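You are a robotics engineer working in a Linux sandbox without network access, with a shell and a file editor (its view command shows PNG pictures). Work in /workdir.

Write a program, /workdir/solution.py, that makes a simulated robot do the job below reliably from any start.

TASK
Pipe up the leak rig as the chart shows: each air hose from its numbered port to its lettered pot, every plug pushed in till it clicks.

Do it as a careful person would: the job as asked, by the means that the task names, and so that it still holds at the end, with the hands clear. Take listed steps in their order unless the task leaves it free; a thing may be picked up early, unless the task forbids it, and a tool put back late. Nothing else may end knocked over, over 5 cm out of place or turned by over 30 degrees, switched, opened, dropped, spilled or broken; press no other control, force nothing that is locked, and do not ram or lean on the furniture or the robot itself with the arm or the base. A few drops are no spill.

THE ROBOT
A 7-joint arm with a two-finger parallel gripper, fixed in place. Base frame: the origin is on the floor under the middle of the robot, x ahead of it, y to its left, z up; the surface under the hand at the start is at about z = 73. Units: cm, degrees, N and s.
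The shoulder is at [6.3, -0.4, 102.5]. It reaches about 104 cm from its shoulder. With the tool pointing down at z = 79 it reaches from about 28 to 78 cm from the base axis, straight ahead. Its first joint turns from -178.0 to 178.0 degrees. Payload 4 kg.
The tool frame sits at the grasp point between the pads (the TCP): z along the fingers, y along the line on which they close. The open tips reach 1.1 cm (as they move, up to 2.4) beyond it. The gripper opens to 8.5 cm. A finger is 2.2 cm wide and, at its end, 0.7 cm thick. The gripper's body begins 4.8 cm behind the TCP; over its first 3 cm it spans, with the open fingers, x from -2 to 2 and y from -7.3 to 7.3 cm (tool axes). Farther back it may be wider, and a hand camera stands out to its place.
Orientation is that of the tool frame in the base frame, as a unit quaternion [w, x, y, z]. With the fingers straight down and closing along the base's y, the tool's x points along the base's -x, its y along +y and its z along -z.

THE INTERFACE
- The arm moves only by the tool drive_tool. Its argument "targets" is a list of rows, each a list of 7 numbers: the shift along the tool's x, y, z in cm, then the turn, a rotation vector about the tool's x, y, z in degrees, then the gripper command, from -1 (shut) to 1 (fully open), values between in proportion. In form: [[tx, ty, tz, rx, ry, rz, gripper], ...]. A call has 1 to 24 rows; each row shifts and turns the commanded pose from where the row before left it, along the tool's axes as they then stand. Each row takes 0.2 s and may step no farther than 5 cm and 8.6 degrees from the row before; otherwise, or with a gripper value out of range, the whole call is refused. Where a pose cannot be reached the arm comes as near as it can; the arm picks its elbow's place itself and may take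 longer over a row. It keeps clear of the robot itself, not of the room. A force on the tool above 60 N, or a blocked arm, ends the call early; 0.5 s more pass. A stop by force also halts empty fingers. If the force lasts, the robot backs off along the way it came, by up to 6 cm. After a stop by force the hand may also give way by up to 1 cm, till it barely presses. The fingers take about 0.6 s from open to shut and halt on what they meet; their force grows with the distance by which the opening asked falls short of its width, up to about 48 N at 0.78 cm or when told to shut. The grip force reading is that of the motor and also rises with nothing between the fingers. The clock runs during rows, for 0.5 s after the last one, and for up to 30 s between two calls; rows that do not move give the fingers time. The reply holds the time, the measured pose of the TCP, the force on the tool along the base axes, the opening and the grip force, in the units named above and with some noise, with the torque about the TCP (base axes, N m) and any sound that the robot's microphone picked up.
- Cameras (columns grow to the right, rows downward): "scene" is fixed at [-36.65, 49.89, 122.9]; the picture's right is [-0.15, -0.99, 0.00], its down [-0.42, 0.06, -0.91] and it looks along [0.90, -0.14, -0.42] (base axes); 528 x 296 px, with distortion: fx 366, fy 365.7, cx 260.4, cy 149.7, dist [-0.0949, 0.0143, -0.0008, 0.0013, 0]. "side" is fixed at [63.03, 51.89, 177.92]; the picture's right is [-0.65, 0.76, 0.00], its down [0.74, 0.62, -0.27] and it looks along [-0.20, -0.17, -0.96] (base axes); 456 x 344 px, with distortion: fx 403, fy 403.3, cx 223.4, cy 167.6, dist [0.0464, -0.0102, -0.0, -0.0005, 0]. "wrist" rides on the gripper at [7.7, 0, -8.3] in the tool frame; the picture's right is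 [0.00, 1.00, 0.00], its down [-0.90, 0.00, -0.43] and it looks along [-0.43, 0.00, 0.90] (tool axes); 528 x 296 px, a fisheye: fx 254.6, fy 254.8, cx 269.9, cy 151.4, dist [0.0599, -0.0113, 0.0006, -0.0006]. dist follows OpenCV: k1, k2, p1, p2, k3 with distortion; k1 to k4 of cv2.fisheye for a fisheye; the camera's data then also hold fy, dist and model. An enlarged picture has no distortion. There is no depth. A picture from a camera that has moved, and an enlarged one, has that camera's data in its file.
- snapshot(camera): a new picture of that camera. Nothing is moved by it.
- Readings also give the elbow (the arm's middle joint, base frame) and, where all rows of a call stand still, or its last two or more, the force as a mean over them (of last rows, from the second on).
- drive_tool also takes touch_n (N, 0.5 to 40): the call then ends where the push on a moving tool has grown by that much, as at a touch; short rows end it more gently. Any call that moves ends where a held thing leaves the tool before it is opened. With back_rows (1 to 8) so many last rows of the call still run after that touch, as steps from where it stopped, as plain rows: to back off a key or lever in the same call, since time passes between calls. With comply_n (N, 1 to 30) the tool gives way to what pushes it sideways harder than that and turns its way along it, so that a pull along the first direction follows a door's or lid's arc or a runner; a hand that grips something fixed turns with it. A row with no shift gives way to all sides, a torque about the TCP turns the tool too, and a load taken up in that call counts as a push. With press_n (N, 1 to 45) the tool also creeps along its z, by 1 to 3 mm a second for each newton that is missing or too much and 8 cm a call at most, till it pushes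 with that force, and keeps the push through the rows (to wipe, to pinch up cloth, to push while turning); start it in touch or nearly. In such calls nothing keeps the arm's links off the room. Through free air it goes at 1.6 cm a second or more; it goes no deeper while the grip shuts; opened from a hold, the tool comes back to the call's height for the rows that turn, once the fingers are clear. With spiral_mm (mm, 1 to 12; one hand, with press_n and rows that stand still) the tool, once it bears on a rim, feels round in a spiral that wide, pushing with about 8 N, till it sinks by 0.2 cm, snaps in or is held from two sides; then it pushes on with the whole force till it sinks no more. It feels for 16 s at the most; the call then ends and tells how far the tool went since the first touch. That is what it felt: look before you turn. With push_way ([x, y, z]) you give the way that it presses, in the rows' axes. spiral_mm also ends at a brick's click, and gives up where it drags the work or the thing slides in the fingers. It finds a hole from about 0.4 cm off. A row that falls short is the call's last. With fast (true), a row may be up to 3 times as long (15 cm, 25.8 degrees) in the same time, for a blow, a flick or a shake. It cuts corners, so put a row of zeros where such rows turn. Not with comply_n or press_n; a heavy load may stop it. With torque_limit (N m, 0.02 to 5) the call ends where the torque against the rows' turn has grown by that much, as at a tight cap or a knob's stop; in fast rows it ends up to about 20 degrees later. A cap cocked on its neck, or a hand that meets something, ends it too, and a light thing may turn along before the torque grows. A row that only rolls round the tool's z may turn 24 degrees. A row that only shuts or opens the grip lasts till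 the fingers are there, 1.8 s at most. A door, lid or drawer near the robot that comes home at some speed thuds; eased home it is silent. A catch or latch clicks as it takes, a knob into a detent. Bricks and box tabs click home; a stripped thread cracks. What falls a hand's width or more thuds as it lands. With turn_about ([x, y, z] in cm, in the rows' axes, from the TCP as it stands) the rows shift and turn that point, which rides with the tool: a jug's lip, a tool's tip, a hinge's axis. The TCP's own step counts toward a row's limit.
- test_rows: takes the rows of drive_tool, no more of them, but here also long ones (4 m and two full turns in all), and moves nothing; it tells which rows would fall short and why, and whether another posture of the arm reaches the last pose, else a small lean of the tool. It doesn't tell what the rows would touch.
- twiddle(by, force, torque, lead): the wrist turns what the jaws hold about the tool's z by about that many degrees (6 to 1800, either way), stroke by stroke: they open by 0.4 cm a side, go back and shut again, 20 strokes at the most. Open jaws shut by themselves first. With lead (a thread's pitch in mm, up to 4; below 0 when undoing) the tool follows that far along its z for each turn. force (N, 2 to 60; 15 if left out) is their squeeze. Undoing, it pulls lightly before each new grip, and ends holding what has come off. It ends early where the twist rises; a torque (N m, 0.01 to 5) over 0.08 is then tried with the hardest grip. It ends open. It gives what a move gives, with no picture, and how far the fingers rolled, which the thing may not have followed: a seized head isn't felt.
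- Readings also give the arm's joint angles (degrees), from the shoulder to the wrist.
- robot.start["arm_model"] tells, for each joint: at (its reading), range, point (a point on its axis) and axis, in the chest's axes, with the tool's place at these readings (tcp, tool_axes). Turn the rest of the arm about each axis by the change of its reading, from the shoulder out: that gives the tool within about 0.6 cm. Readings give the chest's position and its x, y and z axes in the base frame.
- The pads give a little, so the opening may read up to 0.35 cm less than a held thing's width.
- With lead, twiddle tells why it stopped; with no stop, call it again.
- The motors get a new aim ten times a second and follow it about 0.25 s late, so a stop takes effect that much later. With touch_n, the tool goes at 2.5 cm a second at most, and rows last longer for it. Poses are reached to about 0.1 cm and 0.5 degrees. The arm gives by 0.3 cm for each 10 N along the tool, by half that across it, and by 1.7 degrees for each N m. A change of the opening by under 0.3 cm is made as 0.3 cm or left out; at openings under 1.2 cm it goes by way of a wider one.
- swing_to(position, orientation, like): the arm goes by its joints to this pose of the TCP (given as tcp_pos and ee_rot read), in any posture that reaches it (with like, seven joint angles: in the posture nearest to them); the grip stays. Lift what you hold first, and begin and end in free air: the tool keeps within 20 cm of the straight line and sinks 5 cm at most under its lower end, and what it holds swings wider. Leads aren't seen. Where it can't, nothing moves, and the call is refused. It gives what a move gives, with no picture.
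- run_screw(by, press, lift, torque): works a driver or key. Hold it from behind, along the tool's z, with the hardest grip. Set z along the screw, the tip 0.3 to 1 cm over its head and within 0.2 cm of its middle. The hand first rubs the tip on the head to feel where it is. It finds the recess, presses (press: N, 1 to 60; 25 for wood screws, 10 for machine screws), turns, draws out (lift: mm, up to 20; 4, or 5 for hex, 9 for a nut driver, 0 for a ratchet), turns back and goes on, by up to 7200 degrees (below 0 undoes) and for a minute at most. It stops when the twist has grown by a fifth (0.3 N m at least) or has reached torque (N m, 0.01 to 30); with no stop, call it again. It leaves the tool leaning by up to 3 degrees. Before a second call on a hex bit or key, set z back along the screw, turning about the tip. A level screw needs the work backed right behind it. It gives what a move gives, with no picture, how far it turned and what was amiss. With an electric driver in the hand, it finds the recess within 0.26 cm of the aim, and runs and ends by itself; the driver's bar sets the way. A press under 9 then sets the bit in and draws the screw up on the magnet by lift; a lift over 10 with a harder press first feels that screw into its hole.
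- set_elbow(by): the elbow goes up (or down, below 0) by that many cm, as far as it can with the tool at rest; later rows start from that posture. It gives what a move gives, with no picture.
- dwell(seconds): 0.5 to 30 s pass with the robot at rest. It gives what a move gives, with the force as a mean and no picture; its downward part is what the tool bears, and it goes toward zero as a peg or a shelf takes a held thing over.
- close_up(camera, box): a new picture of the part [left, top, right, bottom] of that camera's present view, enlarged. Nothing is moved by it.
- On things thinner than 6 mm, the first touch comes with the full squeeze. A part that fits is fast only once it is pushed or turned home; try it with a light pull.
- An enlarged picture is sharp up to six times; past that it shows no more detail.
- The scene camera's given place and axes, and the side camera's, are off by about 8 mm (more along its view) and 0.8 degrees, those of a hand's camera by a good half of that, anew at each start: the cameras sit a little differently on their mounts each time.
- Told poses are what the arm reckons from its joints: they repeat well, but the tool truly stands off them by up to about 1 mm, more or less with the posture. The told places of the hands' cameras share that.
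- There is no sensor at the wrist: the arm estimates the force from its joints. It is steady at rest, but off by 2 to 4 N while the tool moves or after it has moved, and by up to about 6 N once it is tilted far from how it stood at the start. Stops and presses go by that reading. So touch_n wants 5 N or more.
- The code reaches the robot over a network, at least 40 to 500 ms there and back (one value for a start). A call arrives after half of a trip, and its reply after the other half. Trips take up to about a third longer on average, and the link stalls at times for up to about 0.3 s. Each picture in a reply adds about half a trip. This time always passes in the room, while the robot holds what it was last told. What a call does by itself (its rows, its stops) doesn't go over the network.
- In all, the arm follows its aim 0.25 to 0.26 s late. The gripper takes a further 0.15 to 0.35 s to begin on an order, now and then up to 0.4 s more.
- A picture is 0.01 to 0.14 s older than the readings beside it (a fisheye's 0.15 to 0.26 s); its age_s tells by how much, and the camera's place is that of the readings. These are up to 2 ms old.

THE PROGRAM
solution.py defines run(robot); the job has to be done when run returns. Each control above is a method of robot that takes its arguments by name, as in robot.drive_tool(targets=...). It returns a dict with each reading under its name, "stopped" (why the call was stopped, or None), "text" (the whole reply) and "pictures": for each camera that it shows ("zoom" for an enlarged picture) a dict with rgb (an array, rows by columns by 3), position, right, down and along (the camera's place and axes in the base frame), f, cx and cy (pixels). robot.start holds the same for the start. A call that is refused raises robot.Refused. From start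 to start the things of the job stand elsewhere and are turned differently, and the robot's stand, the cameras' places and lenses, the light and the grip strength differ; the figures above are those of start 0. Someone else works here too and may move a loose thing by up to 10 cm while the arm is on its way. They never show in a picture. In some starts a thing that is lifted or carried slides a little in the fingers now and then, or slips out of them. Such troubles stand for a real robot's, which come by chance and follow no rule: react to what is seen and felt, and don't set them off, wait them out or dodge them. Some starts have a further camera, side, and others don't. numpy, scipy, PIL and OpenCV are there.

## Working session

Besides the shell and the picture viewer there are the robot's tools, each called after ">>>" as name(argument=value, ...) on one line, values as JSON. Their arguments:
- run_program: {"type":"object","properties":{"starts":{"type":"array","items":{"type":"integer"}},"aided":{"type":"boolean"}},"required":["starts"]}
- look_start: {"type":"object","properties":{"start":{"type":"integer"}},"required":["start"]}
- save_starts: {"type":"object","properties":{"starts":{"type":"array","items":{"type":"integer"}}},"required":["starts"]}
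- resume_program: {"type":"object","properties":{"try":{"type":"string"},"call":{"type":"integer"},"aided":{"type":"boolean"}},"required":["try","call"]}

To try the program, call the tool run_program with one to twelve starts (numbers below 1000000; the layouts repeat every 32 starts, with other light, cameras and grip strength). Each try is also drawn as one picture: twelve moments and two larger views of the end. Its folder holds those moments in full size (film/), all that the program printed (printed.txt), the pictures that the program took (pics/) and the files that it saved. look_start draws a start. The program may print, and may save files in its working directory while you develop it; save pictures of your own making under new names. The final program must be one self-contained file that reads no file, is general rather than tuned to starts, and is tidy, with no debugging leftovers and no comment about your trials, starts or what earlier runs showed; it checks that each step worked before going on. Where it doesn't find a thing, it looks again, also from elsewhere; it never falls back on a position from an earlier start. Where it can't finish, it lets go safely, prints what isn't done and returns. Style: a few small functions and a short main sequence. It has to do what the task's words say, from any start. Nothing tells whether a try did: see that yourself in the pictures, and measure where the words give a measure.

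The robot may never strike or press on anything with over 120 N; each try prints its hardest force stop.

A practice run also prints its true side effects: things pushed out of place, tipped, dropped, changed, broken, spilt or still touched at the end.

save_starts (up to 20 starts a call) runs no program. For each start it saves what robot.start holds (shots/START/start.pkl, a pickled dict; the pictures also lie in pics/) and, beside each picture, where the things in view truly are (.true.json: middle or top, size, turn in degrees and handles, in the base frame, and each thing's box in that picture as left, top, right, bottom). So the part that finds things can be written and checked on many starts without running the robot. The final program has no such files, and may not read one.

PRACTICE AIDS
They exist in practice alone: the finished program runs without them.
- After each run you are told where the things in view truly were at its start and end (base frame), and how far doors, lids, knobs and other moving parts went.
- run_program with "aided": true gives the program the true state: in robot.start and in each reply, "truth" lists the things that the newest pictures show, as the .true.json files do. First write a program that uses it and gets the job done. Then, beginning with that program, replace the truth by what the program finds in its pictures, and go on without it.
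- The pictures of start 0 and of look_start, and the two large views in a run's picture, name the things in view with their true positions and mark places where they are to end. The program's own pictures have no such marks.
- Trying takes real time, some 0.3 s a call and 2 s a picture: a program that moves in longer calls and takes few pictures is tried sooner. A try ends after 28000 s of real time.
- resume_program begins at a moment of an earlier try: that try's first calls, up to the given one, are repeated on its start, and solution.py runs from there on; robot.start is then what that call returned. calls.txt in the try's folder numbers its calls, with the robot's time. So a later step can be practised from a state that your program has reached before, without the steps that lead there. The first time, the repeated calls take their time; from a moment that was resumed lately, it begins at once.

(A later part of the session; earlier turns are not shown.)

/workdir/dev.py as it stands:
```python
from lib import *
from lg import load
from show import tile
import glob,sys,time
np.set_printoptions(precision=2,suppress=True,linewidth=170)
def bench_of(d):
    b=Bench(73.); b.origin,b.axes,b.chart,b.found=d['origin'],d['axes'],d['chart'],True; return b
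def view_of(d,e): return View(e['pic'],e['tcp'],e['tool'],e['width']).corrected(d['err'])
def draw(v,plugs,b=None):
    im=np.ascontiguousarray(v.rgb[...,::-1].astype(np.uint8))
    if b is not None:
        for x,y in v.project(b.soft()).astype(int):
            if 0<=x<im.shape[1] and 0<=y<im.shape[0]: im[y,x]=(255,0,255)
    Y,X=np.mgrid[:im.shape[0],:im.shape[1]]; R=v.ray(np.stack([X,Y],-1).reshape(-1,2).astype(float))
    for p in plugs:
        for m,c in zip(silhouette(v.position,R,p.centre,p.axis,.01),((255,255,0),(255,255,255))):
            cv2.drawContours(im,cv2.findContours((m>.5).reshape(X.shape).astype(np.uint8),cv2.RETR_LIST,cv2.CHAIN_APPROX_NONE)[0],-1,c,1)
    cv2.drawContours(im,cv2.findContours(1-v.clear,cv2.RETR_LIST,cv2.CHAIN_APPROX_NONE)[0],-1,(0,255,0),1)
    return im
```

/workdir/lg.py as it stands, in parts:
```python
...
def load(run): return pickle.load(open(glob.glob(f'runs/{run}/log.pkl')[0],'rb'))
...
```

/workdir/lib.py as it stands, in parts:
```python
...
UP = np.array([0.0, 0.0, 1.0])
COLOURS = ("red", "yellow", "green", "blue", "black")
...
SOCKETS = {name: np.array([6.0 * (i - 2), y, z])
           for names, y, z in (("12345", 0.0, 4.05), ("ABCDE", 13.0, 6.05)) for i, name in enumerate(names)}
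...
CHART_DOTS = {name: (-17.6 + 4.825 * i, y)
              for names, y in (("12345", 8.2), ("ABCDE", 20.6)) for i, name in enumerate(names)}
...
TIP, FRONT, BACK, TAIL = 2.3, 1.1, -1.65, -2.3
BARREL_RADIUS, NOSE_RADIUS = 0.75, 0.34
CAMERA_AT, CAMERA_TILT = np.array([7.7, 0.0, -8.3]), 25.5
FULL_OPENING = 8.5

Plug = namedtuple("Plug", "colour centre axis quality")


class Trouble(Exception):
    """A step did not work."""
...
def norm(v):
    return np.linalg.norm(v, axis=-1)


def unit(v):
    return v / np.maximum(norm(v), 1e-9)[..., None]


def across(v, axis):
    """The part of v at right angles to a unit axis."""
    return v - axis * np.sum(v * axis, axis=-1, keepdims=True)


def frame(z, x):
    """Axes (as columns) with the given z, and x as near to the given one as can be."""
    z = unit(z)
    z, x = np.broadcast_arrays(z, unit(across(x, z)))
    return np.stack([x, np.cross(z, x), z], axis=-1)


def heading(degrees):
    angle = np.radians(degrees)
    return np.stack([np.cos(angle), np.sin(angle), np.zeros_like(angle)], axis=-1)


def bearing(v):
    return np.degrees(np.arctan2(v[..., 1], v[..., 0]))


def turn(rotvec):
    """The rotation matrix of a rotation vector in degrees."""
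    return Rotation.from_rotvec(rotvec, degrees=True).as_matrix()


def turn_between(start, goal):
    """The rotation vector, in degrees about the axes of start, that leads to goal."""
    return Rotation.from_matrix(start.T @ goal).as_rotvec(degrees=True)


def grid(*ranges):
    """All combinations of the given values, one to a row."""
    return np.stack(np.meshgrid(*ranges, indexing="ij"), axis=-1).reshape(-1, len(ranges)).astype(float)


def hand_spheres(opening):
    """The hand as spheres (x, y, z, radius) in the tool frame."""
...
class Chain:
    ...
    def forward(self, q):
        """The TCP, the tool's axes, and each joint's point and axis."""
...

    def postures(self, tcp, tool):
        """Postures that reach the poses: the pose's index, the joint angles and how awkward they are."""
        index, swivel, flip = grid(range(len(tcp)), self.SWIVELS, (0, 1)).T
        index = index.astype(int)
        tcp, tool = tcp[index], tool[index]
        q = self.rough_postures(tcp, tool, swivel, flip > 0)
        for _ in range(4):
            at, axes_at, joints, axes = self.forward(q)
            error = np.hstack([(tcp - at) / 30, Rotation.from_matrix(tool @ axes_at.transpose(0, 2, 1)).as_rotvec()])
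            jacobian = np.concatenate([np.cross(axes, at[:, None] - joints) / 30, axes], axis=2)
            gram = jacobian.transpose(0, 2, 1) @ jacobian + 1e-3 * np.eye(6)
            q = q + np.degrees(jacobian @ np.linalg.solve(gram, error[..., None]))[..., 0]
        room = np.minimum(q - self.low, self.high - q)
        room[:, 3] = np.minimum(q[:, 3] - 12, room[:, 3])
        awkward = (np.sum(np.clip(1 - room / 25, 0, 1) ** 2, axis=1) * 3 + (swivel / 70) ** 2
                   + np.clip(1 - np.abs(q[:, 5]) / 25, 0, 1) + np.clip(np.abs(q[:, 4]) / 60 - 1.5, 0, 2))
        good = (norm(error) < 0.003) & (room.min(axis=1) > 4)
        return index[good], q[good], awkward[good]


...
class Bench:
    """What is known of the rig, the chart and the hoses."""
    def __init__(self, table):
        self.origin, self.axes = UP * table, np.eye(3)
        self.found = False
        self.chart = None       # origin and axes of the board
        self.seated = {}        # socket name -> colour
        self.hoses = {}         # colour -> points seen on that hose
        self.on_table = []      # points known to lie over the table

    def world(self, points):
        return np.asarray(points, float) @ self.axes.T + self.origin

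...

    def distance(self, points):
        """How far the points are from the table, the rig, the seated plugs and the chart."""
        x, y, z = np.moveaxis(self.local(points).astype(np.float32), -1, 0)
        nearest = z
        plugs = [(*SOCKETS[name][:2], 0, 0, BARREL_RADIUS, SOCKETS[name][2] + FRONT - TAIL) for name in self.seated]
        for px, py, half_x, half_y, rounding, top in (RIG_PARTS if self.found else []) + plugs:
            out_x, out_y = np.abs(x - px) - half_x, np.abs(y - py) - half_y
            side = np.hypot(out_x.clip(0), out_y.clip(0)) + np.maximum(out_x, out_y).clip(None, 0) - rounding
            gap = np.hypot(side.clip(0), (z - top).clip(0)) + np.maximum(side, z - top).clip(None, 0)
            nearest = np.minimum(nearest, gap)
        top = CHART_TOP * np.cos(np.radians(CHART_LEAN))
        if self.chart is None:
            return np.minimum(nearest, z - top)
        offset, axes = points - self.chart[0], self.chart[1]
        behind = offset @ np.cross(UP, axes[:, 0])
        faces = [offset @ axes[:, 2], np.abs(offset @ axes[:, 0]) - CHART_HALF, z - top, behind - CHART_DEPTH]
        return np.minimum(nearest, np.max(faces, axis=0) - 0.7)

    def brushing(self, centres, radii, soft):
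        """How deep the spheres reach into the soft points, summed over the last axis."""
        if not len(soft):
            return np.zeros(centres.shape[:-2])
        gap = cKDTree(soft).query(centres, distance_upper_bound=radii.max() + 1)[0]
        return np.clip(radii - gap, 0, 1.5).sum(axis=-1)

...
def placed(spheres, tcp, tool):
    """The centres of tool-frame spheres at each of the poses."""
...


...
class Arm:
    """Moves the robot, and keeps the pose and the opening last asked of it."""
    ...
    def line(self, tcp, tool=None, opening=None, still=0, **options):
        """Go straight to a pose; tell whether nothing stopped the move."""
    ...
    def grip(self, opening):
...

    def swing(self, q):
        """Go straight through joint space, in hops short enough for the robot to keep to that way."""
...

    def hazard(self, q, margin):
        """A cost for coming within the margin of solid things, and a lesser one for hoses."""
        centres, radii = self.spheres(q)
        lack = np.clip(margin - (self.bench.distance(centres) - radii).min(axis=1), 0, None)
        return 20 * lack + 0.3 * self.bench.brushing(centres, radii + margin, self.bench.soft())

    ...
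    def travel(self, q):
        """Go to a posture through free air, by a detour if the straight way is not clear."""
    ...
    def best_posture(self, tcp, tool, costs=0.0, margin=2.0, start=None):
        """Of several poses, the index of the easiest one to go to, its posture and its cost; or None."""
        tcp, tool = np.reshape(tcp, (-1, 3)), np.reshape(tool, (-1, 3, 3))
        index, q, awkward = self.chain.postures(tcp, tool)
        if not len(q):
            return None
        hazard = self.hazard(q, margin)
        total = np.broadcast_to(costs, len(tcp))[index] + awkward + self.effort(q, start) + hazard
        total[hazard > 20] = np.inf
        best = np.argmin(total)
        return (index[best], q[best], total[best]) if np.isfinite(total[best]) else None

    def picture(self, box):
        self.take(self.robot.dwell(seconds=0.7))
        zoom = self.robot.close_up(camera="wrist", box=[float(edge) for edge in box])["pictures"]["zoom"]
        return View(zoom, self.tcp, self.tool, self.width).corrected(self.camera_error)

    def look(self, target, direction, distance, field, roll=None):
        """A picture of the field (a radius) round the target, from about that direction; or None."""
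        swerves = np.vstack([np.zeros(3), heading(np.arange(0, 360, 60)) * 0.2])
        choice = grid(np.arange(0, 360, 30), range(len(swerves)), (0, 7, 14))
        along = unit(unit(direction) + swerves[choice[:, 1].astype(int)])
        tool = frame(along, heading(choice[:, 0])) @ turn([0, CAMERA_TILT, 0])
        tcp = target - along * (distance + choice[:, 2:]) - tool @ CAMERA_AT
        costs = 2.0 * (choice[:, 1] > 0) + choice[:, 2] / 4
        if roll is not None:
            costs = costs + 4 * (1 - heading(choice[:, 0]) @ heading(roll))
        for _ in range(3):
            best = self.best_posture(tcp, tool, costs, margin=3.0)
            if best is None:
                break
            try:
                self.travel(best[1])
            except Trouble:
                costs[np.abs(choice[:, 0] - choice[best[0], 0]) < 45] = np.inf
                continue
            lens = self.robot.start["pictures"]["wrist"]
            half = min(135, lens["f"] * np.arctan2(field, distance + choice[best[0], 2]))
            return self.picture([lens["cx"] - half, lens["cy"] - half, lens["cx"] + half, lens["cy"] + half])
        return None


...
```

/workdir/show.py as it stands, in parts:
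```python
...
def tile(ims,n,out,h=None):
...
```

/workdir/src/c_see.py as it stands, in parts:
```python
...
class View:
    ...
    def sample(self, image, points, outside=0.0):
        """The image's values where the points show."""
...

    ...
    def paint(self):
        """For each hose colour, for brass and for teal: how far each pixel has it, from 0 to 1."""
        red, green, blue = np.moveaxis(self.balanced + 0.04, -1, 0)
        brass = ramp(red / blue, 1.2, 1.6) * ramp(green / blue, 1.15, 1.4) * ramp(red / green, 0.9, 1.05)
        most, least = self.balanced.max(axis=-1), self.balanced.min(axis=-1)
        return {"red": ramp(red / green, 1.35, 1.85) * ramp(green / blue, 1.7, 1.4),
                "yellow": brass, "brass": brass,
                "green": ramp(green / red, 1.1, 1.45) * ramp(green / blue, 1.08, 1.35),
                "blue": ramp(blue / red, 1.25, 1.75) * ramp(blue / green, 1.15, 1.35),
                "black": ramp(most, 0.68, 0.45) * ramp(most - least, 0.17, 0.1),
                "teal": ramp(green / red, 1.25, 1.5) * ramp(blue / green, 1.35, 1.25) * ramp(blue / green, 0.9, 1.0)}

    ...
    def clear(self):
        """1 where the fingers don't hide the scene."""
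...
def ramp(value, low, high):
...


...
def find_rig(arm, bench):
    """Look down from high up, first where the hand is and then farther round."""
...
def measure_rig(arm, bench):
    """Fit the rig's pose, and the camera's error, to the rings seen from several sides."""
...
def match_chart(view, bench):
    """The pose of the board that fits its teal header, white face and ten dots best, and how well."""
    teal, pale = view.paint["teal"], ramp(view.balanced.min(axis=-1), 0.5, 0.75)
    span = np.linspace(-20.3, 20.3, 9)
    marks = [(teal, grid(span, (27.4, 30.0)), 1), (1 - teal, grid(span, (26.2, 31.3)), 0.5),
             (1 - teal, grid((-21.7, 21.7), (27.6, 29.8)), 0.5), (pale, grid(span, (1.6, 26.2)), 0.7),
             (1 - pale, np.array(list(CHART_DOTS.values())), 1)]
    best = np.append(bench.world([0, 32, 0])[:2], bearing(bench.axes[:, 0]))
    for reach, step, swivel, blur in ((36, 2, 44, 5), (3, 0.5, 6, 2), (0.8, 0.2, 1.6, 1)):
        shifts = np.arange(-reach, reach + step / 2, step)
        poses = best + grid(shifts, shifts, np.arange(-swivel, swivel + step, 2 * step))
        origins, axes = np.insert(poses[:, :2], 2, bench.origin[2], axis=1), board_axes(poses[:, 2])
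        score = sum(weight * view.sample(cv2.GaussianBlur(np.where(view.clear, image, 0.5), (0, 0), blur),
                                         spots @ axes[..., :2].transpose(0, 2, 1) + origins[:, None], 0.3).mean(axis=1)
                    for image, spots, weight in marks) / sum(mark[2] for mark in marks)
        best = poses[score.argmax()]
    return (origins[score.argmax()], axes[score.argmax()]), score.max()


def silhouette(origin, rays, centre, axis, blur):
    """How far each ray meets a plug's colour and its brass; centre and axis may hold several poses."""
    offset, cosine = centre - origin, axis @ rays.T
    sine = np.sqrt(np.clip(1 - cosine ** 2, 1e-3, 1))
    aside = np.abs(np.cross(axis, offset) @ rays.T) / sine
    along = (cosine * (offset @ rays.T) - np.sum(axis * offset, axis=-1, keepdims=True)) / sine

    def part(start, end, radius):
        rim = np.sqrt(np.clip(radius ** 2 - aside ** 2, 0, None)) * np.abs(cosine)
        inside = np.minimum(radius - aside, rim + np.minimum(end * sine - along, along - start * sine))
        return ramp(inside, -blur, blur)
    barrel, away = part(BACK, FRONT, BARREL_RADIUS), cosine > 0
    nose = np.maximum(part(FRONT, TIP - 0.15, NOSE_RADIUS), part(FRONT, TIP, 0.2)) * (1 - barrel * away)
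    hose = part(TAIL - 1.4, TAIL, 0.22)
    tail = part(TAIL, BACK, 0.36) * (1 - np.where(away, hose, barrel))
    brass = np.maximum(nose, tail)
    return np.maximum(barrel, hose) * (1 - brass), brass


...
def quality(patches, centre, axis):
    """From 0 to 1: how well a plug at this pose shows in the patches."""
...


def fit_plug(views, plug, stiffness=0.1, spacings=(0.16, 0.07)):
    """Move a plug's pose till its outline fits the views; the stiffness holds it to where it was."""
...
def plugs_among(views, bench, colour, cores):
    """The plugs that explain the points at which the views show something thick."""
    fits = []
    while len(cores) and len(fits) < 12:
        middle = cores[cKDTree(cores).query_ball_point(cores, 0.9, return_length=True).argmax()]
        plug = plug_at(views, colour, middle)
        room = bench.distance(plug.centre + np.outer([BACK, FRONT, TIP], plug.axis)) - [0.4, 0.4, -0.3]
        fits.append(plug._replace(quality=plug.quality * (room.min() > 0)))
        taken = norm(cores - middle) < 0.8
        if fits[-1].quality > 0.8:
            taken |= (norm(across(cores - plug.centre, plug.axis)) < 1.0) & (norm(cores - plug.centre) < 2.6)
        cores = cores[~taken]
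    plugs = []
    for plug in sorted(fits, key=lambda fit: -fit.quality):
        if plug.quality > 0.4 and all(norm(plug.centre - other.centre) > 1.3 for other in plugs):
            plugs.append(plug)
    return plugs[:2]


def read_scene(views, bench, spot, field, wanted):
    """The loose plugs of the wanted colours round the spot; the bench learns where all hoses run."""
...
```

```bash
cd /workdir && python3 - <<'E'
s=open('src/c_see.py').read()
s=s.replace('"blue": ramp(blue / red, 1.25, 1.75) * ramp(blue / green, 1.15, 1.35)','"blue": ramp(blue / red, 1.15, 1.55) * ramp(blue / green, 1.08, 1.28)')
i=s.index("        score = sum(weight * view.sample(cv2"); j=s.index("def silhouette")
s=s[:i]+'''        score = 0
        for image, spots, weight in marks:
            points = spots @ axes[..., :2].transpose(0, 2, 1) + origins[:, None]
            shown = view.sample(view.clear, points)
            values = view.sample(cv2.GaussianBlur(image, (0, 0), blur), points) * shown
            score += weight * values.sum(axis=1) / (0.8 * shown.sum(axis=1) + 0.2 * len(spots))
        best = poses[score.argmax()]
    return (origins[score.argmax()], axes[score.argmax()]), score.max() / sum(mark[2] for mark in marks)


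def read_dots(view, chart):
    """For each colour the port and the pot that its line joins, or None if the dots aren't plain."""
    dots = chart[0] + np.array(list(CHART_DOTS.values())) @ chart[1][:, :2].T
    around = dots[:, None] + grid(*[(-0.3, 0, 0.3)] * 2) @ chart[1][:, :2].T
    shares = np.array([view.sample(view.paint[colour] * view.clear, around).mean(axis=1) for colour in COLOURS])
    ends = [[name for name, best, share in zip(CHART_DOTS, shares.argmax(axis=0), row) if best == i and share > 0.5]
            for i, row in enumerate(shares)]
    if all(len(pair) == 2 and pair[0].isdigit() and pair[1].isalpha() for pair in ends):
        return dict(zip(COLOURS, ends))
    return None


def find_chart(arm, bench):
    """Look behind the rig for the chart's board."""
    for x, slope in product((-5, -30, 20), (0.7, 1.1)):
        view = arm.look(bench.world([x, 36, 12]), bench.axes @ [0, 1, -slope], 58, 38, bearing(bench.axes[:, 1]))
        chart, score = match_chart(view, bench) if view else (None, 0)
        if score > 0.75:
            bench.chart = chart
            return
    raise Trouble("the chart was not found")


def read_chart(arm, bench):
    """Which port and pot each hose joins."""
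    for distance, slope, side in ((52, 0.3, 0), (46, 0.6, 0), (52, 0.3, 0.4), (52, 0.3, -0.4), (60, 0.8, 0)):
        origin, axes = bench.chart
        view = arm.look(origin + axes @ [-2, 15, 0], axes @ [side, 0, -1] - slope * UP, distance, 28, bearing(axes[:, 1]))
        chart, score = match_chart(view, bench) if view else (None, 0)
        routes = score > 0.8 and read_dots(view, chart)
        if routes:
            bench.chart = chart
            return routes
    raise Trouble("the chart could not be read")


'''+s[j:]
s+='''

def scan(arm, bench, spot, field, wanted):
    """Look at a spot from three sides and return the loose plugs of the wanted colours."""
    away, views = bearing(spot - arm.chain.shoulder), []
    for angle, tilt in ((0, 0.55), (105, 0.35), (-105, 0.35), (60, 0.7), (-60, 0.7)):
        view = arm.look(spot, heading(away + angle) * tilt - UP, max(28, 1.8 * field), field)
        views += [view] if view else []
        if len(views) == 3:
            plugs = read_scene(views, bench, spot, field, wanted)
            bench.last_seen.update({plug.colour: plug.centre for plug in reversed(plugs)})
            return plugs
    return []


def survey(arm, bench):
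    """Look either side of the rig for the hoses; where they lie, there is table."""
    for side in (-1, 1):
        scan(arm, bench, bench.world([side * 29, 7, 0]), 22, COLOURS)
    low = bench.soft()[bench.soft()[:, 2] < bench.origin[2] + 1]
    lying = low[cKDTree(low).query_ball_point(low, 1.0, return_length=True) > 4] if len(low) else low
    plate = bench.world(grid((-15.7, 15.7), (-4.9, 16.9), (0,)))
    bench.edges = ConvexHull(np.vstack([plate, bench.chart[0], lying])[:, :2]).equations


def find_plugs(arm, bench, colour):
    """The loose plugs of a hose: first where it was last seen, then all round the rig."""
    places = [(bench.world([x, y, 0]), 22) for x, y in ((0, 6), (-29, 7), (29, 7), (0, 26), (30, 28), (50, 8))]
    last = bench.last_seen.get(colour)
    if last is not None:
        places = [(last, 13), (last, 22)] + sorted(places, key=lambda place: norm(place[0] - last))
    for spot, field in places:
        plugs = [plug for plug in scan(arm, bench, spot, field, [colour]) if bench.socket_of(plug) not in bench.seated]
        if plugs:
            bench.last_seen[colour] = plugs[0].centre
            if all(norm(plug.centre - spot) > 9 for plug in plugs) or field > 13:
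                return scan(arm, bench, plugs[0].centre, 13, [colour]) or plugs
            return plugs
    raise Trouble(f"no loose {colour} plug was found")
'''
s=s.replace('''        if plugs:
            bench.last_seen[colour] = plugs[0].centre
            if all(norm(plug.centre - spot) > 9 for plug in plugs) or field > 13:
                return scan(arm, bench, plugs[0].centre, 13, [colour]) or plugs
            return plugs
''','''        if plugs:
            return plugs
''').replace("plugs = [plug for plug in scan(arm, bench, spot, field, [colour]) if bench.socket_of(plug) not in bench.seated]","plugs = scan(arm, bench, spot, field, [colour])")
open('src/c_see.py','w').write(s)

s=open('src/a_base.py').read()
s=s.replace('''        self.on_table = []      # points known to lie over the table
''','''        self.last_seen = {}     # colour -> where a loose plug of it was
        self.edges = None       # half planes round the part of the table that is known
''')
s=s.replace('''    def distance(self, points):
        """How far the points are from the table, the rig, the seated plugs and the chart."""
        x, y, z = np.moveaxis(self.local(points).astype(np.float32), -1, 0)
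        nearest = z
''','''    def inland(self, points):
        """How far the points are within the part of the table that is known."""
        return -(points[..., :2] @ self.edges[:, :2].T + self.edges[:, 2]).max(axis=-1)

    def distance(self, points, table=True):
        """How far the points are from the table, the rig, the seated plugs and the chart."""
        x, y, z = np.moveaxis(self.local(points).astype(np.float32), -1, 0)
        nearest = z if table else np.inf
''')
i=s.index("        for _ in range(4):\n            at, axes_at"); j=s.index("        room = np.minimum(q - self.low")
s=s[:i]+"        q, error = self.refine(q, tcp, tool)\n"+s[j:]
s=s.replace("good = (norm(error) < 0.003)","good = (error < 0.003)")
s=s.replace('''    def postures(self, tcp, tool):''','''    def refine(self, q, tcp, tool, point=np.zeros(3), turn_weight=1.0, steps=4):
        """Newton steps that bring a point of the tool to a place, and the error that is left."""
        for _ in range(steps):
            at, axes_at, joints, axes = self.forward(q)
            at = at + axes_at @ point
            rotation = Rotation.from_matrix(tool @ axes_at.transpose(0, 2, 1)).as_rotvec()
            error = np.hstack([(tcp - at) / 30, rotation * turn_weight])
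            jacobian = np.concatenate([np.cross(axes, at[:, None] - joints) / 30, axes * turn_weight], axis=2)
            gram = jacobian.transpose(0, 2, 1) @ jacobian + 1e-3 / turn_weight * np.eye(6)
            step = np.degrees(jacobian @ np.linalg.solve(gram, error[..., None]))[..., 0]
            q = np.clip(q + step.clip(-15, 15), self.low + 3, self.high - 3)
        return q, norm(error)

    def postures(self, tcp, tool):''')
s=s.replace('''Plug = namedtuple("Plug", "colour centre axis quality")
''','''Plug = namedtuple("Plug", "colour centre axis quality")
Hold = namedtuple("Hold", "centre axis")   # a plug's pose in the tool frame
Grasp = namedtuple("Grasp", "plug hold opening tool q cost")
''')
open('src/a_base.py','w').write(s)

s=open('src/b_arm.py').read()
s=s.replace('''    def hazard(self, q, margin):''','''    def hazard(self, q, margin):''')
s=s.replace('''    def picture(self, box):''','''    def carry(self, hold, places, shares, goal):
        """Take the held plug through the places while the posture turns, by those shares, into the goal."""
        nearer = unit((self.chain.shoulder - places[-1]) * [1, 1, 0])
        knots = np.arange(len(places) + 1)
        steps = np.linspace(0, len(places), 4 * len(places) + 1)
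        start = self.tcp + self.tool @ hold.centre
        path = np.array([np.interp(steps, knots, line) for line in np.vstack([start, places]).T]).T
        blend = self.q + np.outer(np.interp(steps, knots, [0, *shares]), goal - self.q)
        bulge = np.minimum(np.minimum(steps, steps[::-1]), 1)[:, None]
        for shift in (0 * UP, 3 * nearer + 2 * UP, 7 * nearer + 4 * UP, 12 * nearer + 5 * UP):
            q = self.chain.refine(blend, path + shift * bulge, self.chain.forward(blend)[1], hold.centre, 0.3, 12)[0]
            centres, radii = self.spheres(q[1:-1])
            if (self.bench.distance(centres) - radii).min() > 0.4:
                break
        else:
            raise Trouble("no clear way to carry the plug")
        q[-1], at_rest = goal, self.force
        for posture in q[2::2]:
            self.swing(posture)
            if self.width < BARREL_RADIUS:
                raise Trouble("the plug slipped out of the fingers")
            if norm(self.force - at_rest) > 16:
                raise Trouble("the hose caught on something")

    def picture(self, box):''')
s=s.replace('''    def look(self, target''','''    def picture_at(self, point, field):
        """A picture of the field (a radius) round a point near the fingers."""
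        lens = self.robot.start["pictures"]["wrist"]
        local = ((point - self.tcp) @ self.tool - CAMERA_AT) @ turn([0, -CAMERA_TILT, 0])
        middle = [lens["cx"], lens["cy"]] + lens["f"] * np.arctan2([local[1], -local[0]], local[2])
        half = lens["f"] * np.arctan2(field, norm(local))
        middle = np.clip(middle, half, np.array(lens["rgb"].shape[1::-1]) - half - 1)
        return self.picture([*(middle - half), *(middle + half)])

    def look(self, target''')
open('src/b_arm.py','w').write(s)
E
cat > src/d_plan.py <<'E'


# ---------------------------------------------------------------- planning

def hold_at(slant, depth):
    """A plug at a slant to the fingers, its axis that deep inside the pads' corner.

    Up to 60 degrees the barrel's front stands proud of the pads, so that the plug can be pushed home."""
    sine, cosine = np.sin(np.radians(slant)), np.cos(np.radians(slant))
    axis, back = np.array([sine, 0, cosine]), np.array([cosine, 0, -sine])
    corners = np.array([[-0.8, 0, 2.05], [0.8, 0, 2.05]])
    along = (corners @ axis).max() + 0.55 - FRONT if slant < 60 else 1.4 * cosine - (FRONT + BACK) / 2
    return Hold(axis * along + back * ((corners @ back).min() - 0.3 + depth), axis)


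def tool_holding(hold, axis, side):
    """The tool's axes when the held plug points along the axis and the hand leans to that side of it."""
    return frame(axis, side) @ frame(hold.axis, -UP).T


def way_out(tool):
    """As near to straight up as the fingers can go without brushing what is between them."""
    return unit(across(UP, tool[..., 1]))


def hand_costs(bench, tcp, tool, opening, soft, rises):
    """For hand poses, and those rises above them: the room from solid things, and the cost of brushing hoses."""
    spheres = hand_spheres(opening)
    centres = placed(spheres, tcp, tool) + np.reshape(rises, (-1, 1, 1, 1)) * way_out(tool)[:, None]
    room = (bench.distance(centres) - spheres[:, 3]).min(axis=(0, 2))
    brushed = np.zeros(len(tcp))
    brushed[room > 0] = bench.brushing(centres[:, room > 0], spheres[:, 3] + 0.3, soft).mean(axis=0)
    return room, brushed


def grasp_options(to_insert):
    """Holds, each with its opening and its cost: slanted ones to insert with, or any to move a plug with."""
    slants = (20, 28, 35, 42, 50) if to_insert else (60, 75, 90, 105, 120, 135)
    for slant, depth, opening in product(slants, (0.6, 1.0) if to_insert else (0.3, 0.6), (3.4, 2.6, 2.0)):
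        hold = hold_at(slant, depth)
        cost = (abs(slant - 35) / 12 if to_insert else abs(slant - 90) / 40) + (1 - depth) + (3.4 - opening) ** 2 / 2
        yield hold, opening, cost
        if not to_insert:
            yield Hold(*(np.array(hold) * [-1, -1, 1])), opening, cost


def best_grasp(arm, bench, plugs, to_insert):
    """The best way to take one of the plugs, or None."""
    options = []
    for plug in plugs:
        soft = bench.soft()
        offset = soft - plug.centre
        soft = soft[(norm(across(offset, plug.axis)) > 1.25) | (np.abs(offset @ plug.axis + 0.5) > 3.2)]
        rolls = np.array([0, 7, -7, 14, -14, *range(22, 345, 15)])
        sides = turn(np.outer(rolls, plug.axis)) @ unit(across(UP + 0.01 * bench.axes[:, 0], plug.axis))
        for hold, opening, cost in grasp_options(to_insert):
            tool = tool_holding(hold, plug.axis, sides)
            tool = tool[(tool[:, 2, 2] < -0.3) & (np.abs(tool[:, 2, 1]) < 0.75)]
            tcp = plug.centre - tool @ hold.centre
            room, brushed = hand_costs(bench, tcp, tool, opening, soft, (0, 0.7, 2, 4))
            pinched = bench.brushing(placed(hand_spheres(1.3)[:15], tcp, tool), np.full(15, 0.5), soft)
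            costs = cost + 2 * (brushed + pinched) + 2 * np.abs(tool[:, 2, 1]) + 2 * (1 - plug.quality)
            options += [(plug, hold, opening, *option) for option in zip(*(v[room > 0.04] for v in (tcp, tool, costs)))]
    options = sorted(options, key=lambda option: option[-1])[:250]
    if not options:
        return None
    best = arm.best_posture(*(np.array([option[i] for option in options]) for i in (3, 4, 5)), margin=None)
    return best and Grasp(*options[best[0]][:3], options[best[0]][4], best[1], best[2])


def crowding(bench, points, colour):
    """A cost for laying a hose along these points: near other hoses, solid things or the table's edge."""
    soft = bench.soft(without=colour)
    hoses = cKDTree(soft).query(points)[0] if len(soft) else np.inf
    return (np.clip(4 - hoses, 0, None) + np.clip(6 - bench.distance(points, table=False), 0, None)
            + 2 * np.clip(2 - bench.inland(points), 0, None)).mean(axis=-1)


def awkward_to_take(arm, bench, spots, axes):
    """A cost for the slanted grasp of plugs that lie at these spots."""
    hold = hold_at(42, 0.6)
    tool = tool_holding(hold, axes, UP)
    tcp = spots - tool @ hold.centre
    room = hand_costs(bench, tcp + 0.3 * UP, tool, 3.4, [], (0,))[0]
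    stretch = norm(tcp - arm.chain.hand * tool[..., 2] - arm.chain.shoulder)
    return np.clip(stretch - 60, 0, None) / 2 + np.clip(36 - stretch, 0, None) / 2 + 6 * (room < 0.2)


def trailing_spot(arm, bench, colour, socket):
    """Where the far plug of a hose in this socket is to lie, and which way it points there."""
    axes, anchor = heading(np.arange(0, 360, 7.5)), bench.socket(socket)
    foot = np.append(anchor[:2], bench.origin[2] + BARREL_RADIUS)
    corridor = foot + axes[:, None] * np.array([17, 20, 22, 24, 27])[:, None]
    overhead = anchor + axes[:, None] * np.array([4, 7, 10, 13])[:, None] + np.outer([6, 6, 4, 1], UP)
    costs = (crowding(bench, corridor, colour) + awkward_to_take(arm, bench, foot + 22 * axes, axes)
             + 0.3 * bench.brushing(overhead, np.full(4, 3.0), bench.soft(without=colour)))
    return foot + 22 * axes[costs.argmin()], axes[costs.argmin()]


def staging_spots(arm, bench, colour):
    """Places and directions for laying a loose hose out within easy reach, best first, with their costs."""
    choice = grid(np.arange(-45, 46, 3), np.arange(-6, 25, 3), np.arange(0, 360, 20))
    spots, axes = bench.world(np.insert(choice[:, :2], 2, BARREL_RADIUS, axis=1)), heading(choice[:, 2])
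    free = (bench.inland(spots) > 0) & (bench.distance(spots, table=False) > 4)
    spots, axes = spots[free], axes[free]
    corridor = spots[:, None] + axes[:, None] * np.array([2, 0, 0, -2, -5, -9, -13, -17])[:, None]
    costs = (crowding(bench, corridor, colour) + awkward_to_take(arm, bench, spots, axes)
             + norm(spots - arm.tcp) / 60)
    order = np.argsort(costs)[:40]
    return spots[order], axes[order], costs[order]


def best_insertion(arm, bench, hold, socket, hose_way):
    """The side to which the hand leans over a socket, and the posture a little above it."""
    leans = heading(np.arange(0, 360, 10))
    tool = tool_holding(hold, -UP, leans)
    tcp = bench.socket(socket) + UP * FRONT - tool @ hold.centre
    room, brushed = hand_costs(bench, tcp + 0.4 * UP, tool, 2.6, bench.soft(), (0, 2, 5))
    costs = np.where(room > 0, 0.8 * brushed, np.inf) + 2 * np.clip(leans @ hose_way + 0.3, 0, None) ** 2
    best = arm.best_posture(tcp + 4 * UP, tool, costs, margin=None)
    if best is None:
        raise Trouble(f"socket {socket} can't be reached with this hold")
    return leans[best[0]], best[1]


def hose_order(routes):
    """Hoses that keep to the middle come first; each starts at its outer end, so that the other trails clear."""
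    def outward(name):
        return abs(SOCKETS[name][0]), name.isalpha()
    ends = {colour: sorted(pair, key=outward, reverse=True) for colour, pair in routes.items()}
    return sorted(ends.items(), key=lambda item: (outward(item[1][0])[0], outward(routes[item[0]][1])[0]))
E
cat > src/e_act.py <<'E'


# ---------------------------------------------------------------- handling

def pick(arm, bench, grasp):
    """Take the plug, after a last look from just above it, and lift it a little."""
    plug, hold, tool = grasp.plug, grasp.hold, grasp.tool
    out, tcp = way_out(tool), plug.centre - tool @ hold.centre
    above = [arm.chain.refine(grasp.q[None], tcp + out * rise, tool, steps=10)[0][0] for rise in (11, 4)]
    arm.grip(3.6)
    arm.travel(above[0])
    arm.swing(above[1])
    seen = fit_plug([arm.picture_at(plug.centre, 4.5)], plug, stiffness=1.2)
    print("  last look", (seen.centre - plug.centre) @ tool, norm(seen.axis - plug.axis).round(3), seen.quality.round(2))
    if seen.quality < 0.25 or norm(seen.centre - plug.centre) > 0.8:
        raise Trouble("the plug is no longer where it was seen")
    tool = tool_holding(hold, seen.axis, -tool[:, 2])
    tcp = seen.centre - tool @ hold.centre
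    tcp[2] = max(tcp[2], plug.centre[2] - (grasp.tool @ hold.centre)[2] - 0.03)
    arm.line(tcp + 2.5 * out, tool, grasp.opening, still=2)
    arm.line(tcp, touch_n=9)
    short = (arm.tcp - tcp) @ out
    print("  short", short.round(2), arm.reply["stopped"], arm.force)
    if short > 0.4:
        raise Trouble("the fingers met something before they were round the plug")
    arm.grip(0)
    if abs(arm.width - 2 * BARREL_RADIUS) > 0.25:
        raise Trouble(f"the fingers closed to {arm.width} cm, which is not the plug alone")
    held = Hold((seen.centre - arm.tcp) @ arm.tool * [1, 0, 1], unit(seen.axis @ arm.tool * [1, 0, 1]))
    bench.hoses.pop(plug.colour, None)
    arm.line(tcp + 4 * out)
    return held


def look_at_hold(arm, colour, hold):
    """The plug's pose in the fingers as the camera shows it now."""
    view = arm.picture_at(arm.tcp + arm.tool @ hold.centre, 3.4)
    expected = Plug(colour, arm.tcp + arm.tool @ hold.centre, arm.tool @ hold.axis, 0)
    seen = fit_plug([view], expected, stiffness=1.0, spacings=(0.3, 0.12, 0.05))
    found = Hold((seen.centre - arm.tcp) @ arm.tool, seen.axis @ arm.tool)
    print("  hold", found.centre - hold.centre, found.axis - hold.axis, seen.quality.round(2))
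    if arm.width < BARREL_RADIUS:
        raise Trouble("the plug slipped out of the fingers")
    return Hold(found.centre * [1, 0, 1], unit(found.axis * [1, 0, 1]))


def hang_and_trail(arm, bench, hold, landing, target, goal):
    """Lift a loose hose clear, land its far plug, and draw it out from there to the target."""
    start = arm.tcp + arm.tool @ hold.centre
    crossing = bench.seated and bench.local(start)[0] * bench.local(landing)[0] < 0
    level = bench.origin[2] + (41 if crossing else 29)
    inward = 5 * unit((bench.origin - start) * [1, 1, 0])
    places = [start + 9 * UP, [*(start + inward)[:2], level], [*(start + landing)[:2] / 2, level],
              [*landing[:2], level], landing + 22 * UP, (landing + target) / 2 + 13 * UP, target]
    arm.carry(hold, np.array(places), (0, 0.25, 0.65, 1, 1, 1, 1), goal)


def arch_over(arm, hold, anchor, target, goal):
    """Take the plug of a hose that is fast at the anchor over to the target, within the hose's reach."""
    start = arm.tcp + arm.tool @ hold.centre
    places = [anchor + (end - anchor) * [share, share, 0] + rise * UP
              for end, share, rise in ((start, 0.8, 7), (start, 0.45, 16), (target, 0.45, 18), (target, 0.9, 11))]
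    arm.carry(hold, np.array([*places, target]), (0.1, 0.45, 0.85, 1, 1), goal)


def let_go(arm, opening=3.0):
    """Take the load off, open the fingers, and draw the hand back and up."""
    arm.line(arm.tcp, arm.tool)
    arm.grip(max(opening, arm.opening))
    arm.line(arm.tcp - 3 * arm.tool[:, 2] + 1.5 * UP, touch_n=12)
    arm.line(arm.tcp + 8 * UP - 2 * arm.tool[:, 2], touch_n=12)


def lay_down(arm, bench, colour, hold, anchor):
    """Lay the held plug on the table where it can be taken at a slant."""
    if anchor:
        spot, axis = trailing_spot(arm, bench, colour, anchor)
        axes = heading(bearing(axis) + np.array([0, 15, -15, 30, -30]))
        spots, costs = np.tile(spot, (len(axes), 1)), 4 * (1 - axes @ axis)
    else:
        spots, axes, costs = staging_spots(arm, bench, colour)
    tool = tool_holding(hold, axes, UP)
    tcp = spots - tool @ hold.centre
    room = hand_costs(bench, tcp + 1.5 * UP, tool, 2.6, [], (0,))[0]
    best = arm.best_posture(tcp + 4 * UP, tool, np.where(room > 0, 3 * costs, np.inf), margin=None)
    if best is None:
        raise Trouble("there is no place to lay the plug down")
    i, goal, _ = best
    print("  lay at", bench.local(spots[i]), axes[i] @ bench.axes, costs[i])
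    if anchor:
        arch_over(arm, hold, bench.socket(anchor), spots[i] + 4 * UP, goal)
    else:
        hang_and_trail(arm, bench, hold, spots[i] - 17 * axes[i], spots[i] + 4 * UP, goal)
    arm.line(tcp[i], tool[i], touch_n=8)
    bench.last_seen[colour] = spots[i]
    let_go(arm, 2.6)


def push(arm, bench, hold, socket, tool):
    """Push straight down, giving way sideways; tell whether it clicked, and how deep the nose is."""
    arm.line(arm.aim[0], still=2)
    at_rest, arm.heard = arm.force, ""
    for _ in range(30):
        force = arm.force - at_rest
        depth = (bench.socket(socket) - arm.tcp - arm.tool @ (hold.centre + TIP * hold.axis))[2]
        print("   ", depth.round(2), force.round(1), arm.heard, arm.width)
        if arm.heard or force[2] > 53 or depth > 1.7 or (force[2] > 12 and depth < 0.3):
            break
        step = 0.04 * force * [1, 1, 0] - UP * (0.2 if force[2] < 12 else 0.3)
        if not arm.line(arm.aim[0] + step, arm.aim[1] @ turn(turn_between(arm.tool, tool)), still=2):
            break
    return bool(arm.heard), depth


def seat(arm, bench, colour, hold, socket, lean):
    """Feel the plug's nose into the socket and push it in till it clicks."""
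    hold = look_at_hold(arm, colour, hold)
    tool = tool_holding(hold, -UP, lean)
    touching = bench.socket(socket) - tool @ (hold.centre + TIP * hold.axis)
    for x, y in ((0, 0), (0.3, 0), (-0.3, 0), (0, 0.25), (0, -0.25), (0.6, 0), (-0.6, 0)):
        arm.line(touching + x * lean + y * tool[:, 1] + 0.6 * UP, tool)
        arm.line(arm.aim[0] - 0.45 * UP)
        clicked, depth = push(arm, bench, hold, socket, tool)
        if clicked or depth >= 0.3:
            break
        arm.line(arm.tcp + 0.6 * UP, tool)
    if not clicked:
        raise Trouble(f"the plug did not click into socket {socket}")
    bench.seated[socket] = colour
    let_go(arm)


def plug_in(arm, bench, colour, socket, anchor):
    """One go at putting a loose plug of this hose into the socket; it may only bring the plug within reach."""
    plugs = find_plugs(arm, bench, colour)
    grasp = best_grasp(arm, bench, plugs, to_insert=True)
    print(colour, socket, [(bench.local(p.centre), p.axis @ bench.axes, p.quality.round(2)) for p in plugs],
          grasp and (grasp.hold.axis, grasp.opening, grasp.cost, grasp.q))
    if grasp is None or grasp.cost > 14:
        grasp = best_grasp(arm, bench, plugs, to_insert=False)
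        print("  fetch", grasp and (grasp.hold.axis, grasp.opening, grasp.cost, grasp.q))
        if grasp is None:
            raise Trouble(f"the {colour} plug can't be reached")
        lay_down(arm, bench, colour, pick(arm, bench, grasp), anchor)
        return
    hold = look_at_hold(arm, colour, pick(arm, bench, grasp))
    far_end = bench.socket(anchor) if anchor else trailing_spot(arm, bench, colour, socket)[0]
    lean, goal = best_insertion(arm, bench, hold, socket, unit((far_end - bench.socket(socket)) * [1, 1, 0]))
    print("  lean", lean @ bench.axes, "far end", bench.local(far_end), goal)
    target = bench.socket(socket) + UP * (FRONT + 4)
    if anchor:
        arch_over(arm, hold, far_end, target, goal)
    else:
        hang_and_trail(arm, bench, hold, far_end, target, goal)
        bench.last_seen[colour] = far_end
    seat(arm, bench, colour, hold, socket, lean)


def connect(arm, bench, colour, sockets):
    for socket, anchor in zip(sockets, (None, sockets[0])):
        for _ in range(6):
            try:
                plug_in(arm, bench, colour, socket, anchor)
            except Trouble as trouble:
                print(f"{colour} hose, socket {socket}: {trouble}")
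                let_go(arm)
            if socket in bench.seated:
                break
        else:
            raise Trouble("gave up")
    scan(arm, bench, bench.world([0, 6.5, 9]), 19, [])


def run(robot):
    bench = Bench(table=73.0)
    arm = Arm(robot, bench)
    try:
        find_rig(arm, bench)
        find_chart(arm, bench)
        measure_rig(arm, bench)
        routes = read_chart(arm, bench)
        print(routes)
        survey(arm, bench)
        for colour, sockets in hose_order(routes):
            connect(arm, bench, colour, sockets)
    except Trouble as trouble:
        print(trouble)
E
python3 - <<'E'
s=open('/workdir/src/b_arm.py').read()
s=s.replace('''        hazard = self.hazard(q, margin)
        total''','''        hazard = self.hazard(q, margin) if margin else 100.0 * (self.forearm_room(q) < 1)
        total''')
s=s.replace('''    def hazard(self, q, margin):''','''    def forearm_room(self, q):
        centres, radii = self.spheres(q)
        return (self.bench.distance(centres[:, -8:]) - radii[-8:]).min(axis=1)

    def hazard(self, q, margin):''')
s=s.replace('''        away, views''','''        away, views''')
open('/workdir/src/b_arm.py','w').write(s)
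s=open('/workdir/src/c_see.py').read()
s=s.replace('''    away, views = bearing(spot - arm.chain.shoulder), []
''','''    away, views = bearing(spot - arm.chain.shoulder), []
    if arm.opening < FULL_OPENING:
        arm.grip(FULL_OPENING)
''')
s=s.replace('''        if plug.quality > 0.4 and all(''','''        if plug.quality > 0.4 and all(''')
open('/workdir/src/c_see.py','w').write(s)
E
cat > src/z_dbg.py <<'E'


# ---- development only
import pickle, time, sys, os, copy, traceback
np.set_printoptions(precision=2, suppress=True, linewidth=200, legacy='1.25')
LOG, G, T0 = [], {}, time.time()
class Spy:
    def __init__(s, robot): s.r, s.start, s.Refused, s.n = robot, robot.start, robot.Refused, 0
    def __getattr__(s, k):
        def call(**kw):
            r = getattr(s.r, k)(**kw); s.n += 1
            if r.get('stopped') and 'touch_n' not in kw: print('   !!', k, r['stopped'])
            if 'out of reach' in r.get('text', ''): print('   !! out of reach', r['joint angles'])
            if r.get('heard'): print('   heard', r['heard'], '@', s.n)
            if k == 'close_up' and kw['camera'] == 'wrist':
                a = G['arm']; f = sys._getframe(1)
                while f.f_code.co_name in ('picture', 'picture_at', 'look'): f = f.f_back
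                LOG.append(dict(tag=f"{f.f_code.co_name}@{s.n}", pic=r['pictures']['zoom'], tcp=a.tcp, tool=a.tool, width=a.width, truth=r.get('truth'), q=a.q, seated=dict(a.bench.seated)))
            return r
        return call
def shot(tag, half=30):
    a = G['arm']; p = a.robot.start.get('pictures', {}).get('scene')
    if p is None or not SHOTS: return
    X = a.tcp * .5 + a.bench.world([0, 6, 6]) * .5; c = (X - p['position']) @ np.array([p['right'], p['down'], p['along']]).T
    u = c[:2] / c[2] * p['f'] + [p['cx'], p['cy']]; h = half * p['f'] / c[2]; H, W = p['rgb'].shape[:2]
    try: r = a.robot.close_up(camera='scene', box=[float(x) for x in (max(0, u[0] - h), max(0, u[1] - h * .6), min(W - 1, u[0] + h), min(H - 1, u[1] + h * .6))])
    except a.robot.Refused: return
    LOG.append(dict(tag=f"S-{tag}@{a.robot.n}", pic=r['pictures']['zoom'], truth=r.get('truth')))
def save():
    a = G['arm']; b = a.bench
    pickle.dump(dict(log=LOG, origin=b.origin, axes=b.axes, chart=b.chart, err=a.camera_error, states=STATES, start={k: v for k, v in a.robot.start.items() if k != 'pictures'}), open('log.pkl', 'wb'))
STATES = []
def wrap(name, after=True):
    f = globals()[name]
    def g(*a, **k):
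        if name == 'plug_in':
            A = G['arm']; print(f'== call {A.robot.n} t={A.reply["time"]:.0f} real={time.time() - T0:.0f}')
            STATES.append(dict(call=A.robot.n, bench=copy.deepcopy(vars(A.bench)), err=A.camera_error, args=a[2:], opening=A.opening))
        try: return f(*a, **k)
        finally:
            if after: shot(name)
    globals()[name] = g
for _n in ('pick', 'hang_and_trail', 'arch_over', 'push', 'let_go'): wrap(_n)
wrap('plug_in', False)
_init = Arm.__init__
def _i(s, *a): _init(s, *a); G['arm'] = s
Arm.__init__ = _i
_run = run
SHOTS = True
def run(robot):
    try: _run(Spy(robot))
    except Exception: traceback.print_exc(file=sys.stdout)
    finally:
        save(); print('seated', G['arm'].bench.seated, 'real', round(time.time() - T0))
E
cat > build.sh <<'E'
cd /workdir; cat src/a_base.py src/b_arm.py src/c_see.py src/d_plan.py src/e_act.py > lib.py; cat lib.py src/z_dbg.py $1 > solution.py; python3 -c "import solution"
E
sh build.sh; cat > chk_plan.py <<'E'
from dev import *
import lib
class Fake:
    Refused=KeyError
    def __init__(s,d): s.start=d['start']
for f in sorted(glob.glob('runs/01[56]_*')):
    d=load(f[5:]); L=d['log']; b=bench_of(d); arm=Arm(Fake(d),b); P=[]
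    e=[e for e in L if e['tag']=='chart2'][0]; v=view_of(d,e); c,sc=match_chart(v,b); b.chart=c; rt=read_dots(v,c)
    print(f,b.local(c[0]),round(sc,2),rt and hose_order(rt))
    for side in (-1,1):
        P+=read_scene([view_of(d,e) for e in L if e['tag']==f'side{side}'],b,b.world([side*28,8,0]),21,COLOURS)
    lib.scan=lambda *a:None; survey(arm,b)
    for c in COLOURS:
        t0=time.time(); pl=[p for p in P if p.colour==c]; g=best_grasp(arm,b,pl,True); g2=best_grasp(arm,b,pl,False)
        sh=lambda g: g and (round(np.degrees(np.arctan2(*g.hold.axis[::2]))),g.opening,round(float(g.tool[2,1]),2),round(float(g.cost),1))
        sp,ax,co=staging_spots(arm,b,c)
        print('  ',c,sh(g),sh(g2),'stage',b.local(sp[0])[:2],(ax[0]@b.axes)[:2],co[0].round(1),'%.1fs'%(time.time()-t0))
E
OMP_NUM_THREADS=1 python3 chk_plan.py
```

```text
runs/015_start9 [-14.6   25.99   0.  ] 1.0 [('yellow', ['D', '2']), ('black', ['5', 'C']), ('red', ['1', 'B']), ('green', ['A', '3']), ('blue', ['E', '4'])]
   red (50, 3.4, -0.0, 3.6) (-90, 3.4, 0.0, 1.1) stage [-36.   6.] [-0.57  0.82] 1.0 1.0s
   yellow None (90, 3.4, 0.0, 1.6) stage [-33.  -0.] [-0.82  0.58] 1.6 0.9s
   green None (-120, 2.0, -0.25, 5.9) stage [-36.   6.] [-0.57  0.82] 1.4 0.9s
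   blue None (90, 3.4, 0.0, 1.4) stage [-33.  -0.] [-0.82  0.58] 1.6 0.9s
   black None (-105, 2.0, 0.24, 7.1) stage [-33.  -0.] [-0.82  0.58] 1.6 0.9s
runs/016_start127 [-12.5   22.73   0.  ] 1.0 [('yellow', ['D', '2']), ('black', ['5', 'C']), ('red', ['1', 'B']), ('green', ['A', '3']), ('blue', ['E', '4'])]
   red (42, 3.4, -0.0, 8.1) (-90, 3.4, 0.0, 2.3) stage [36.  6.] [1.   0.08] 1.5 0.7s
   yellow (42, 3.4, -0.0, 4.3) (90, 3.4, -0.0, 1.4) stage [36.  3.] [0.91 0.42] 0.9 0.8s
   green (42, 3.4, -0.0, 5.4) (-90, 3.4, 0.0, 2.2) stage [36.  6.] [1.   0.08] 1.5 0.8s
   blue None (90, 3.4, 0.0, 1.5) stage [39. 15.] [0.71 0.7 ] 1.3 0.8s
   black None (-90, 3.4, -0.0, 2.7) stage [36.  6.] [1.   0.08] 1.5 0.8s
runs/016_start14 [-13.73  28.52   0.  ] 0.97 [('yellow', ['D', '2']), ('black', ['5', 'C']), ('red', ['1', 'B']), ('green', ['A', '3']), ('blue', ['E', '4'])]
   red (50, 3.4, -0.0, 9.3) (-105, 3.4, 0.0, 1.8) stage [-39.  -3.] [-1.   -0.08] 1.7 0.8s
   yellow None (75, 3.4, 0.13, 7.5) stage [21. 18.] [-0.25  0.97] 1.9 0.9s
   green None (-90, 3.4, 0.0, 1.5) stage [-36.   6.] [-0.82  0.58] 2.2 0.9s
   blue (50, 3.4, -0.0, 3.4) (90, 3.4, -0.0, 1.9) stage [21. 18.] [-0.25  0.97] 2.2 0.9s
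   black None (-90, 3.4, 0.12, 2.4) stage [-33.  12.] [-0.57  0.82] 2.3 0.8s
runs/016_start18 [-12.19  26.55   0.  ] 0.99 [('yellow', ['D', '2']), ('black', ['5', 'C']), ('red', ['1', 'B']), ('green', ['A', '3']), ('blue', ['E', '4'])]
   red (50, 3.4, 0.0, 9.0) (-90, 3.4, -0.0, 1.1) stage [24. 12.] [-0.82  0.58] 1.4 0.8s
   yellow (42, 3.4, -0.0, 3.1) (90, 3.4, -0.0, 1.6) stage [24.  9.] [-0.82  0.58] 1.1 0.8s
   green None (-90, 3.4, -0.0, 1.2) stage [24. 12.] [-0.82  0.58] 1.4 0.9s
   blue (35, 3.4, -0.0, 2.7) (90, 2.6, -0.0, 2.4) stage [24. 12.] [-0.82  0.58] 1.3 0.8s
   black None (-90, 2.6, 0.0, 1.7) stage [24. 12.] [-0.82  0.58] 1.4 0.8s
runs/016_start3 [-10.35  20.42   0.  ] 1.0 [('yellow', ['D', '2']), ('black', ['5', 'C']), ('red', ['1', 'B']), ('green', ['A', '3']), ('blue', ['E', '4'])]
   red (42, 2.0, 0.0, 5.0) (90, 2.6, -0.24, 3.0) stage [36.  6.] [1.   0.09] 1.2 0.9s
   yellow (35, 3.4, -0.0, 1.7) (90, 3.4, -0.0, 1.4) stage [36.  3.] [0.91 0.42] 0.8 0.9s
   green (50, 3.4, -0.12, 15.5) (-90, 2.6, -0.01, 2.8) stage [36.  6.] [1.   0.09] 1.2 1.0s
   blue None (90, 3.4, -0.0, 1.4) stage [39. 12.] [0.91 0.42] 1.0 0.8s
   black None (-105, 2.6, 0.24, 4.9) stage [36.  6.] [1.   0.09] 1.2 0.8s
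runs/016_start42 [-17.34  24.32   0.  ] 0.96 None
   red (50, 3.4, -0.0, 8.6) (-90, 3.4, 0.0, 3.2) stage [24.  6.] [-0.97  0.26] 1.6 0.8s
   yellow (42, 3.4, -0.0, 2.9) (90, 3.4, -0.0, 1.5) stage [24.  3.] [-0.82  0.57] 1.1 0.8s
   green (50, 3.4, -0.01, 3.8) (-90, 3.4, 0.01, 1.3) stage [24.  6.] [-0.97  0.26] 1.6 0.8s
   blue (50, 3.4, 0.0, 5.8) (90, 3.4, 0.0, 1.7) stage [36.  9.] [0.91 0.42] 1.5 0.8s
   black None (-90, 3.4, 0.0, 1.4) stage [24.  6.] [-0.97  0.26] 1.6 0.8s
runs/016_start5 [-7.28 28.25  0.  ] 0.97 [('yellow', ['D', '2']), ('black', ['5', 'C']), ('red', ['1', 'B']), ('green', ['A', '3']), ('blue', ['E', '4'])]
   red None (-90, 3.4, -0.0, 1.5) stage [-36.   3.] [-0.97  0.26] 2.4 0.9s
   yellow (50, 3.4, 0.0, 9.4) (90, 3.4, 0.0, 1.6) stage [36.  0.] [1.   0.09] 1.4 0.8s
   green None (-90, 3.4, -0.0, 1.6) stage [-33.   9.] [-0.82  0.57] 1.7 0.8s
   blue (50, 2.6, -0.0, 4.7) (90, 3.4, -0.0, 1.4) stage [33.  9.] [0.91 0.42] 2.3 0.8s
   black None (-90, 2.6, 0.12, 2.5) stage [-36.  18.] [-0.82  0.57] 2.5 0.8s
runs/016_start53 [-12.04  22.83   0.  ] 0.96 [('yellow', ['D', '2']), ('black', ['5', 'C']), ('red', ['1', 'B']), ('green', ['A', '3']), ('blue', ['E', '4'])]
   red None (-90, 3.4, -0.0, 1.4) stage [-36.  -0.] [-0.97  0.26] 2.4 0.7s
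   yellow (35, 3.4, -0.01, 2.3) (90, 3.4, -0.01, 1.8) stage [36.  3.] [0.91 0.42] 1.5 0.8s
   green None (-105, 2.6, 0.0, 3.0) stage [-36.   6.] [-0.97  0.26] 2.5 0.8s
   blue None (90, 3.4, 0.12, 2.8) stage [36. 12.] [0.09 1.  ] 2.1 0.7s
   black None (-90, 3.4, 0.12, 2.3) stage [-33.  12.] [-0.82  0.57] 2.5 0.7s
runs/016_start90 [-6.32 24.02  0.  ] 0.97 [('yellow', ['D', '2']), ('black', ['5', 'C']), ('red', ['1', 'B']), ('green', ['A', '3']), ('blue', ['E', '4'])]
   red (50, 3.4, -0.0, 8.2) (-90, 3.4, 0.0, 1.0) stage [-33.  -3.] [-0.96  0.27] 2.0 0.4s
   yellow (35, 3.4, -0.0, 8.8) (105, 3.4, -0.12, 2.3) stage [36.  6.] [0.72 0.7 ] 1.7 0.8s
   green None (-90, 2.6, -0.0, 1.5) stage [-33.   3.] [-0.81  0.58] 1.9 0.8s
   blue None (90, 3.4, 0.12, 1.9) stage [33. 12.] [0.43 0.9 ] 1.7 0.8s
   black (50, 2.0, -0.0, 8.4) (-90, 2.6, 0.12, 2.2) stage [-30.  12.] [0.1 1. ] 2.5 0.8s
```

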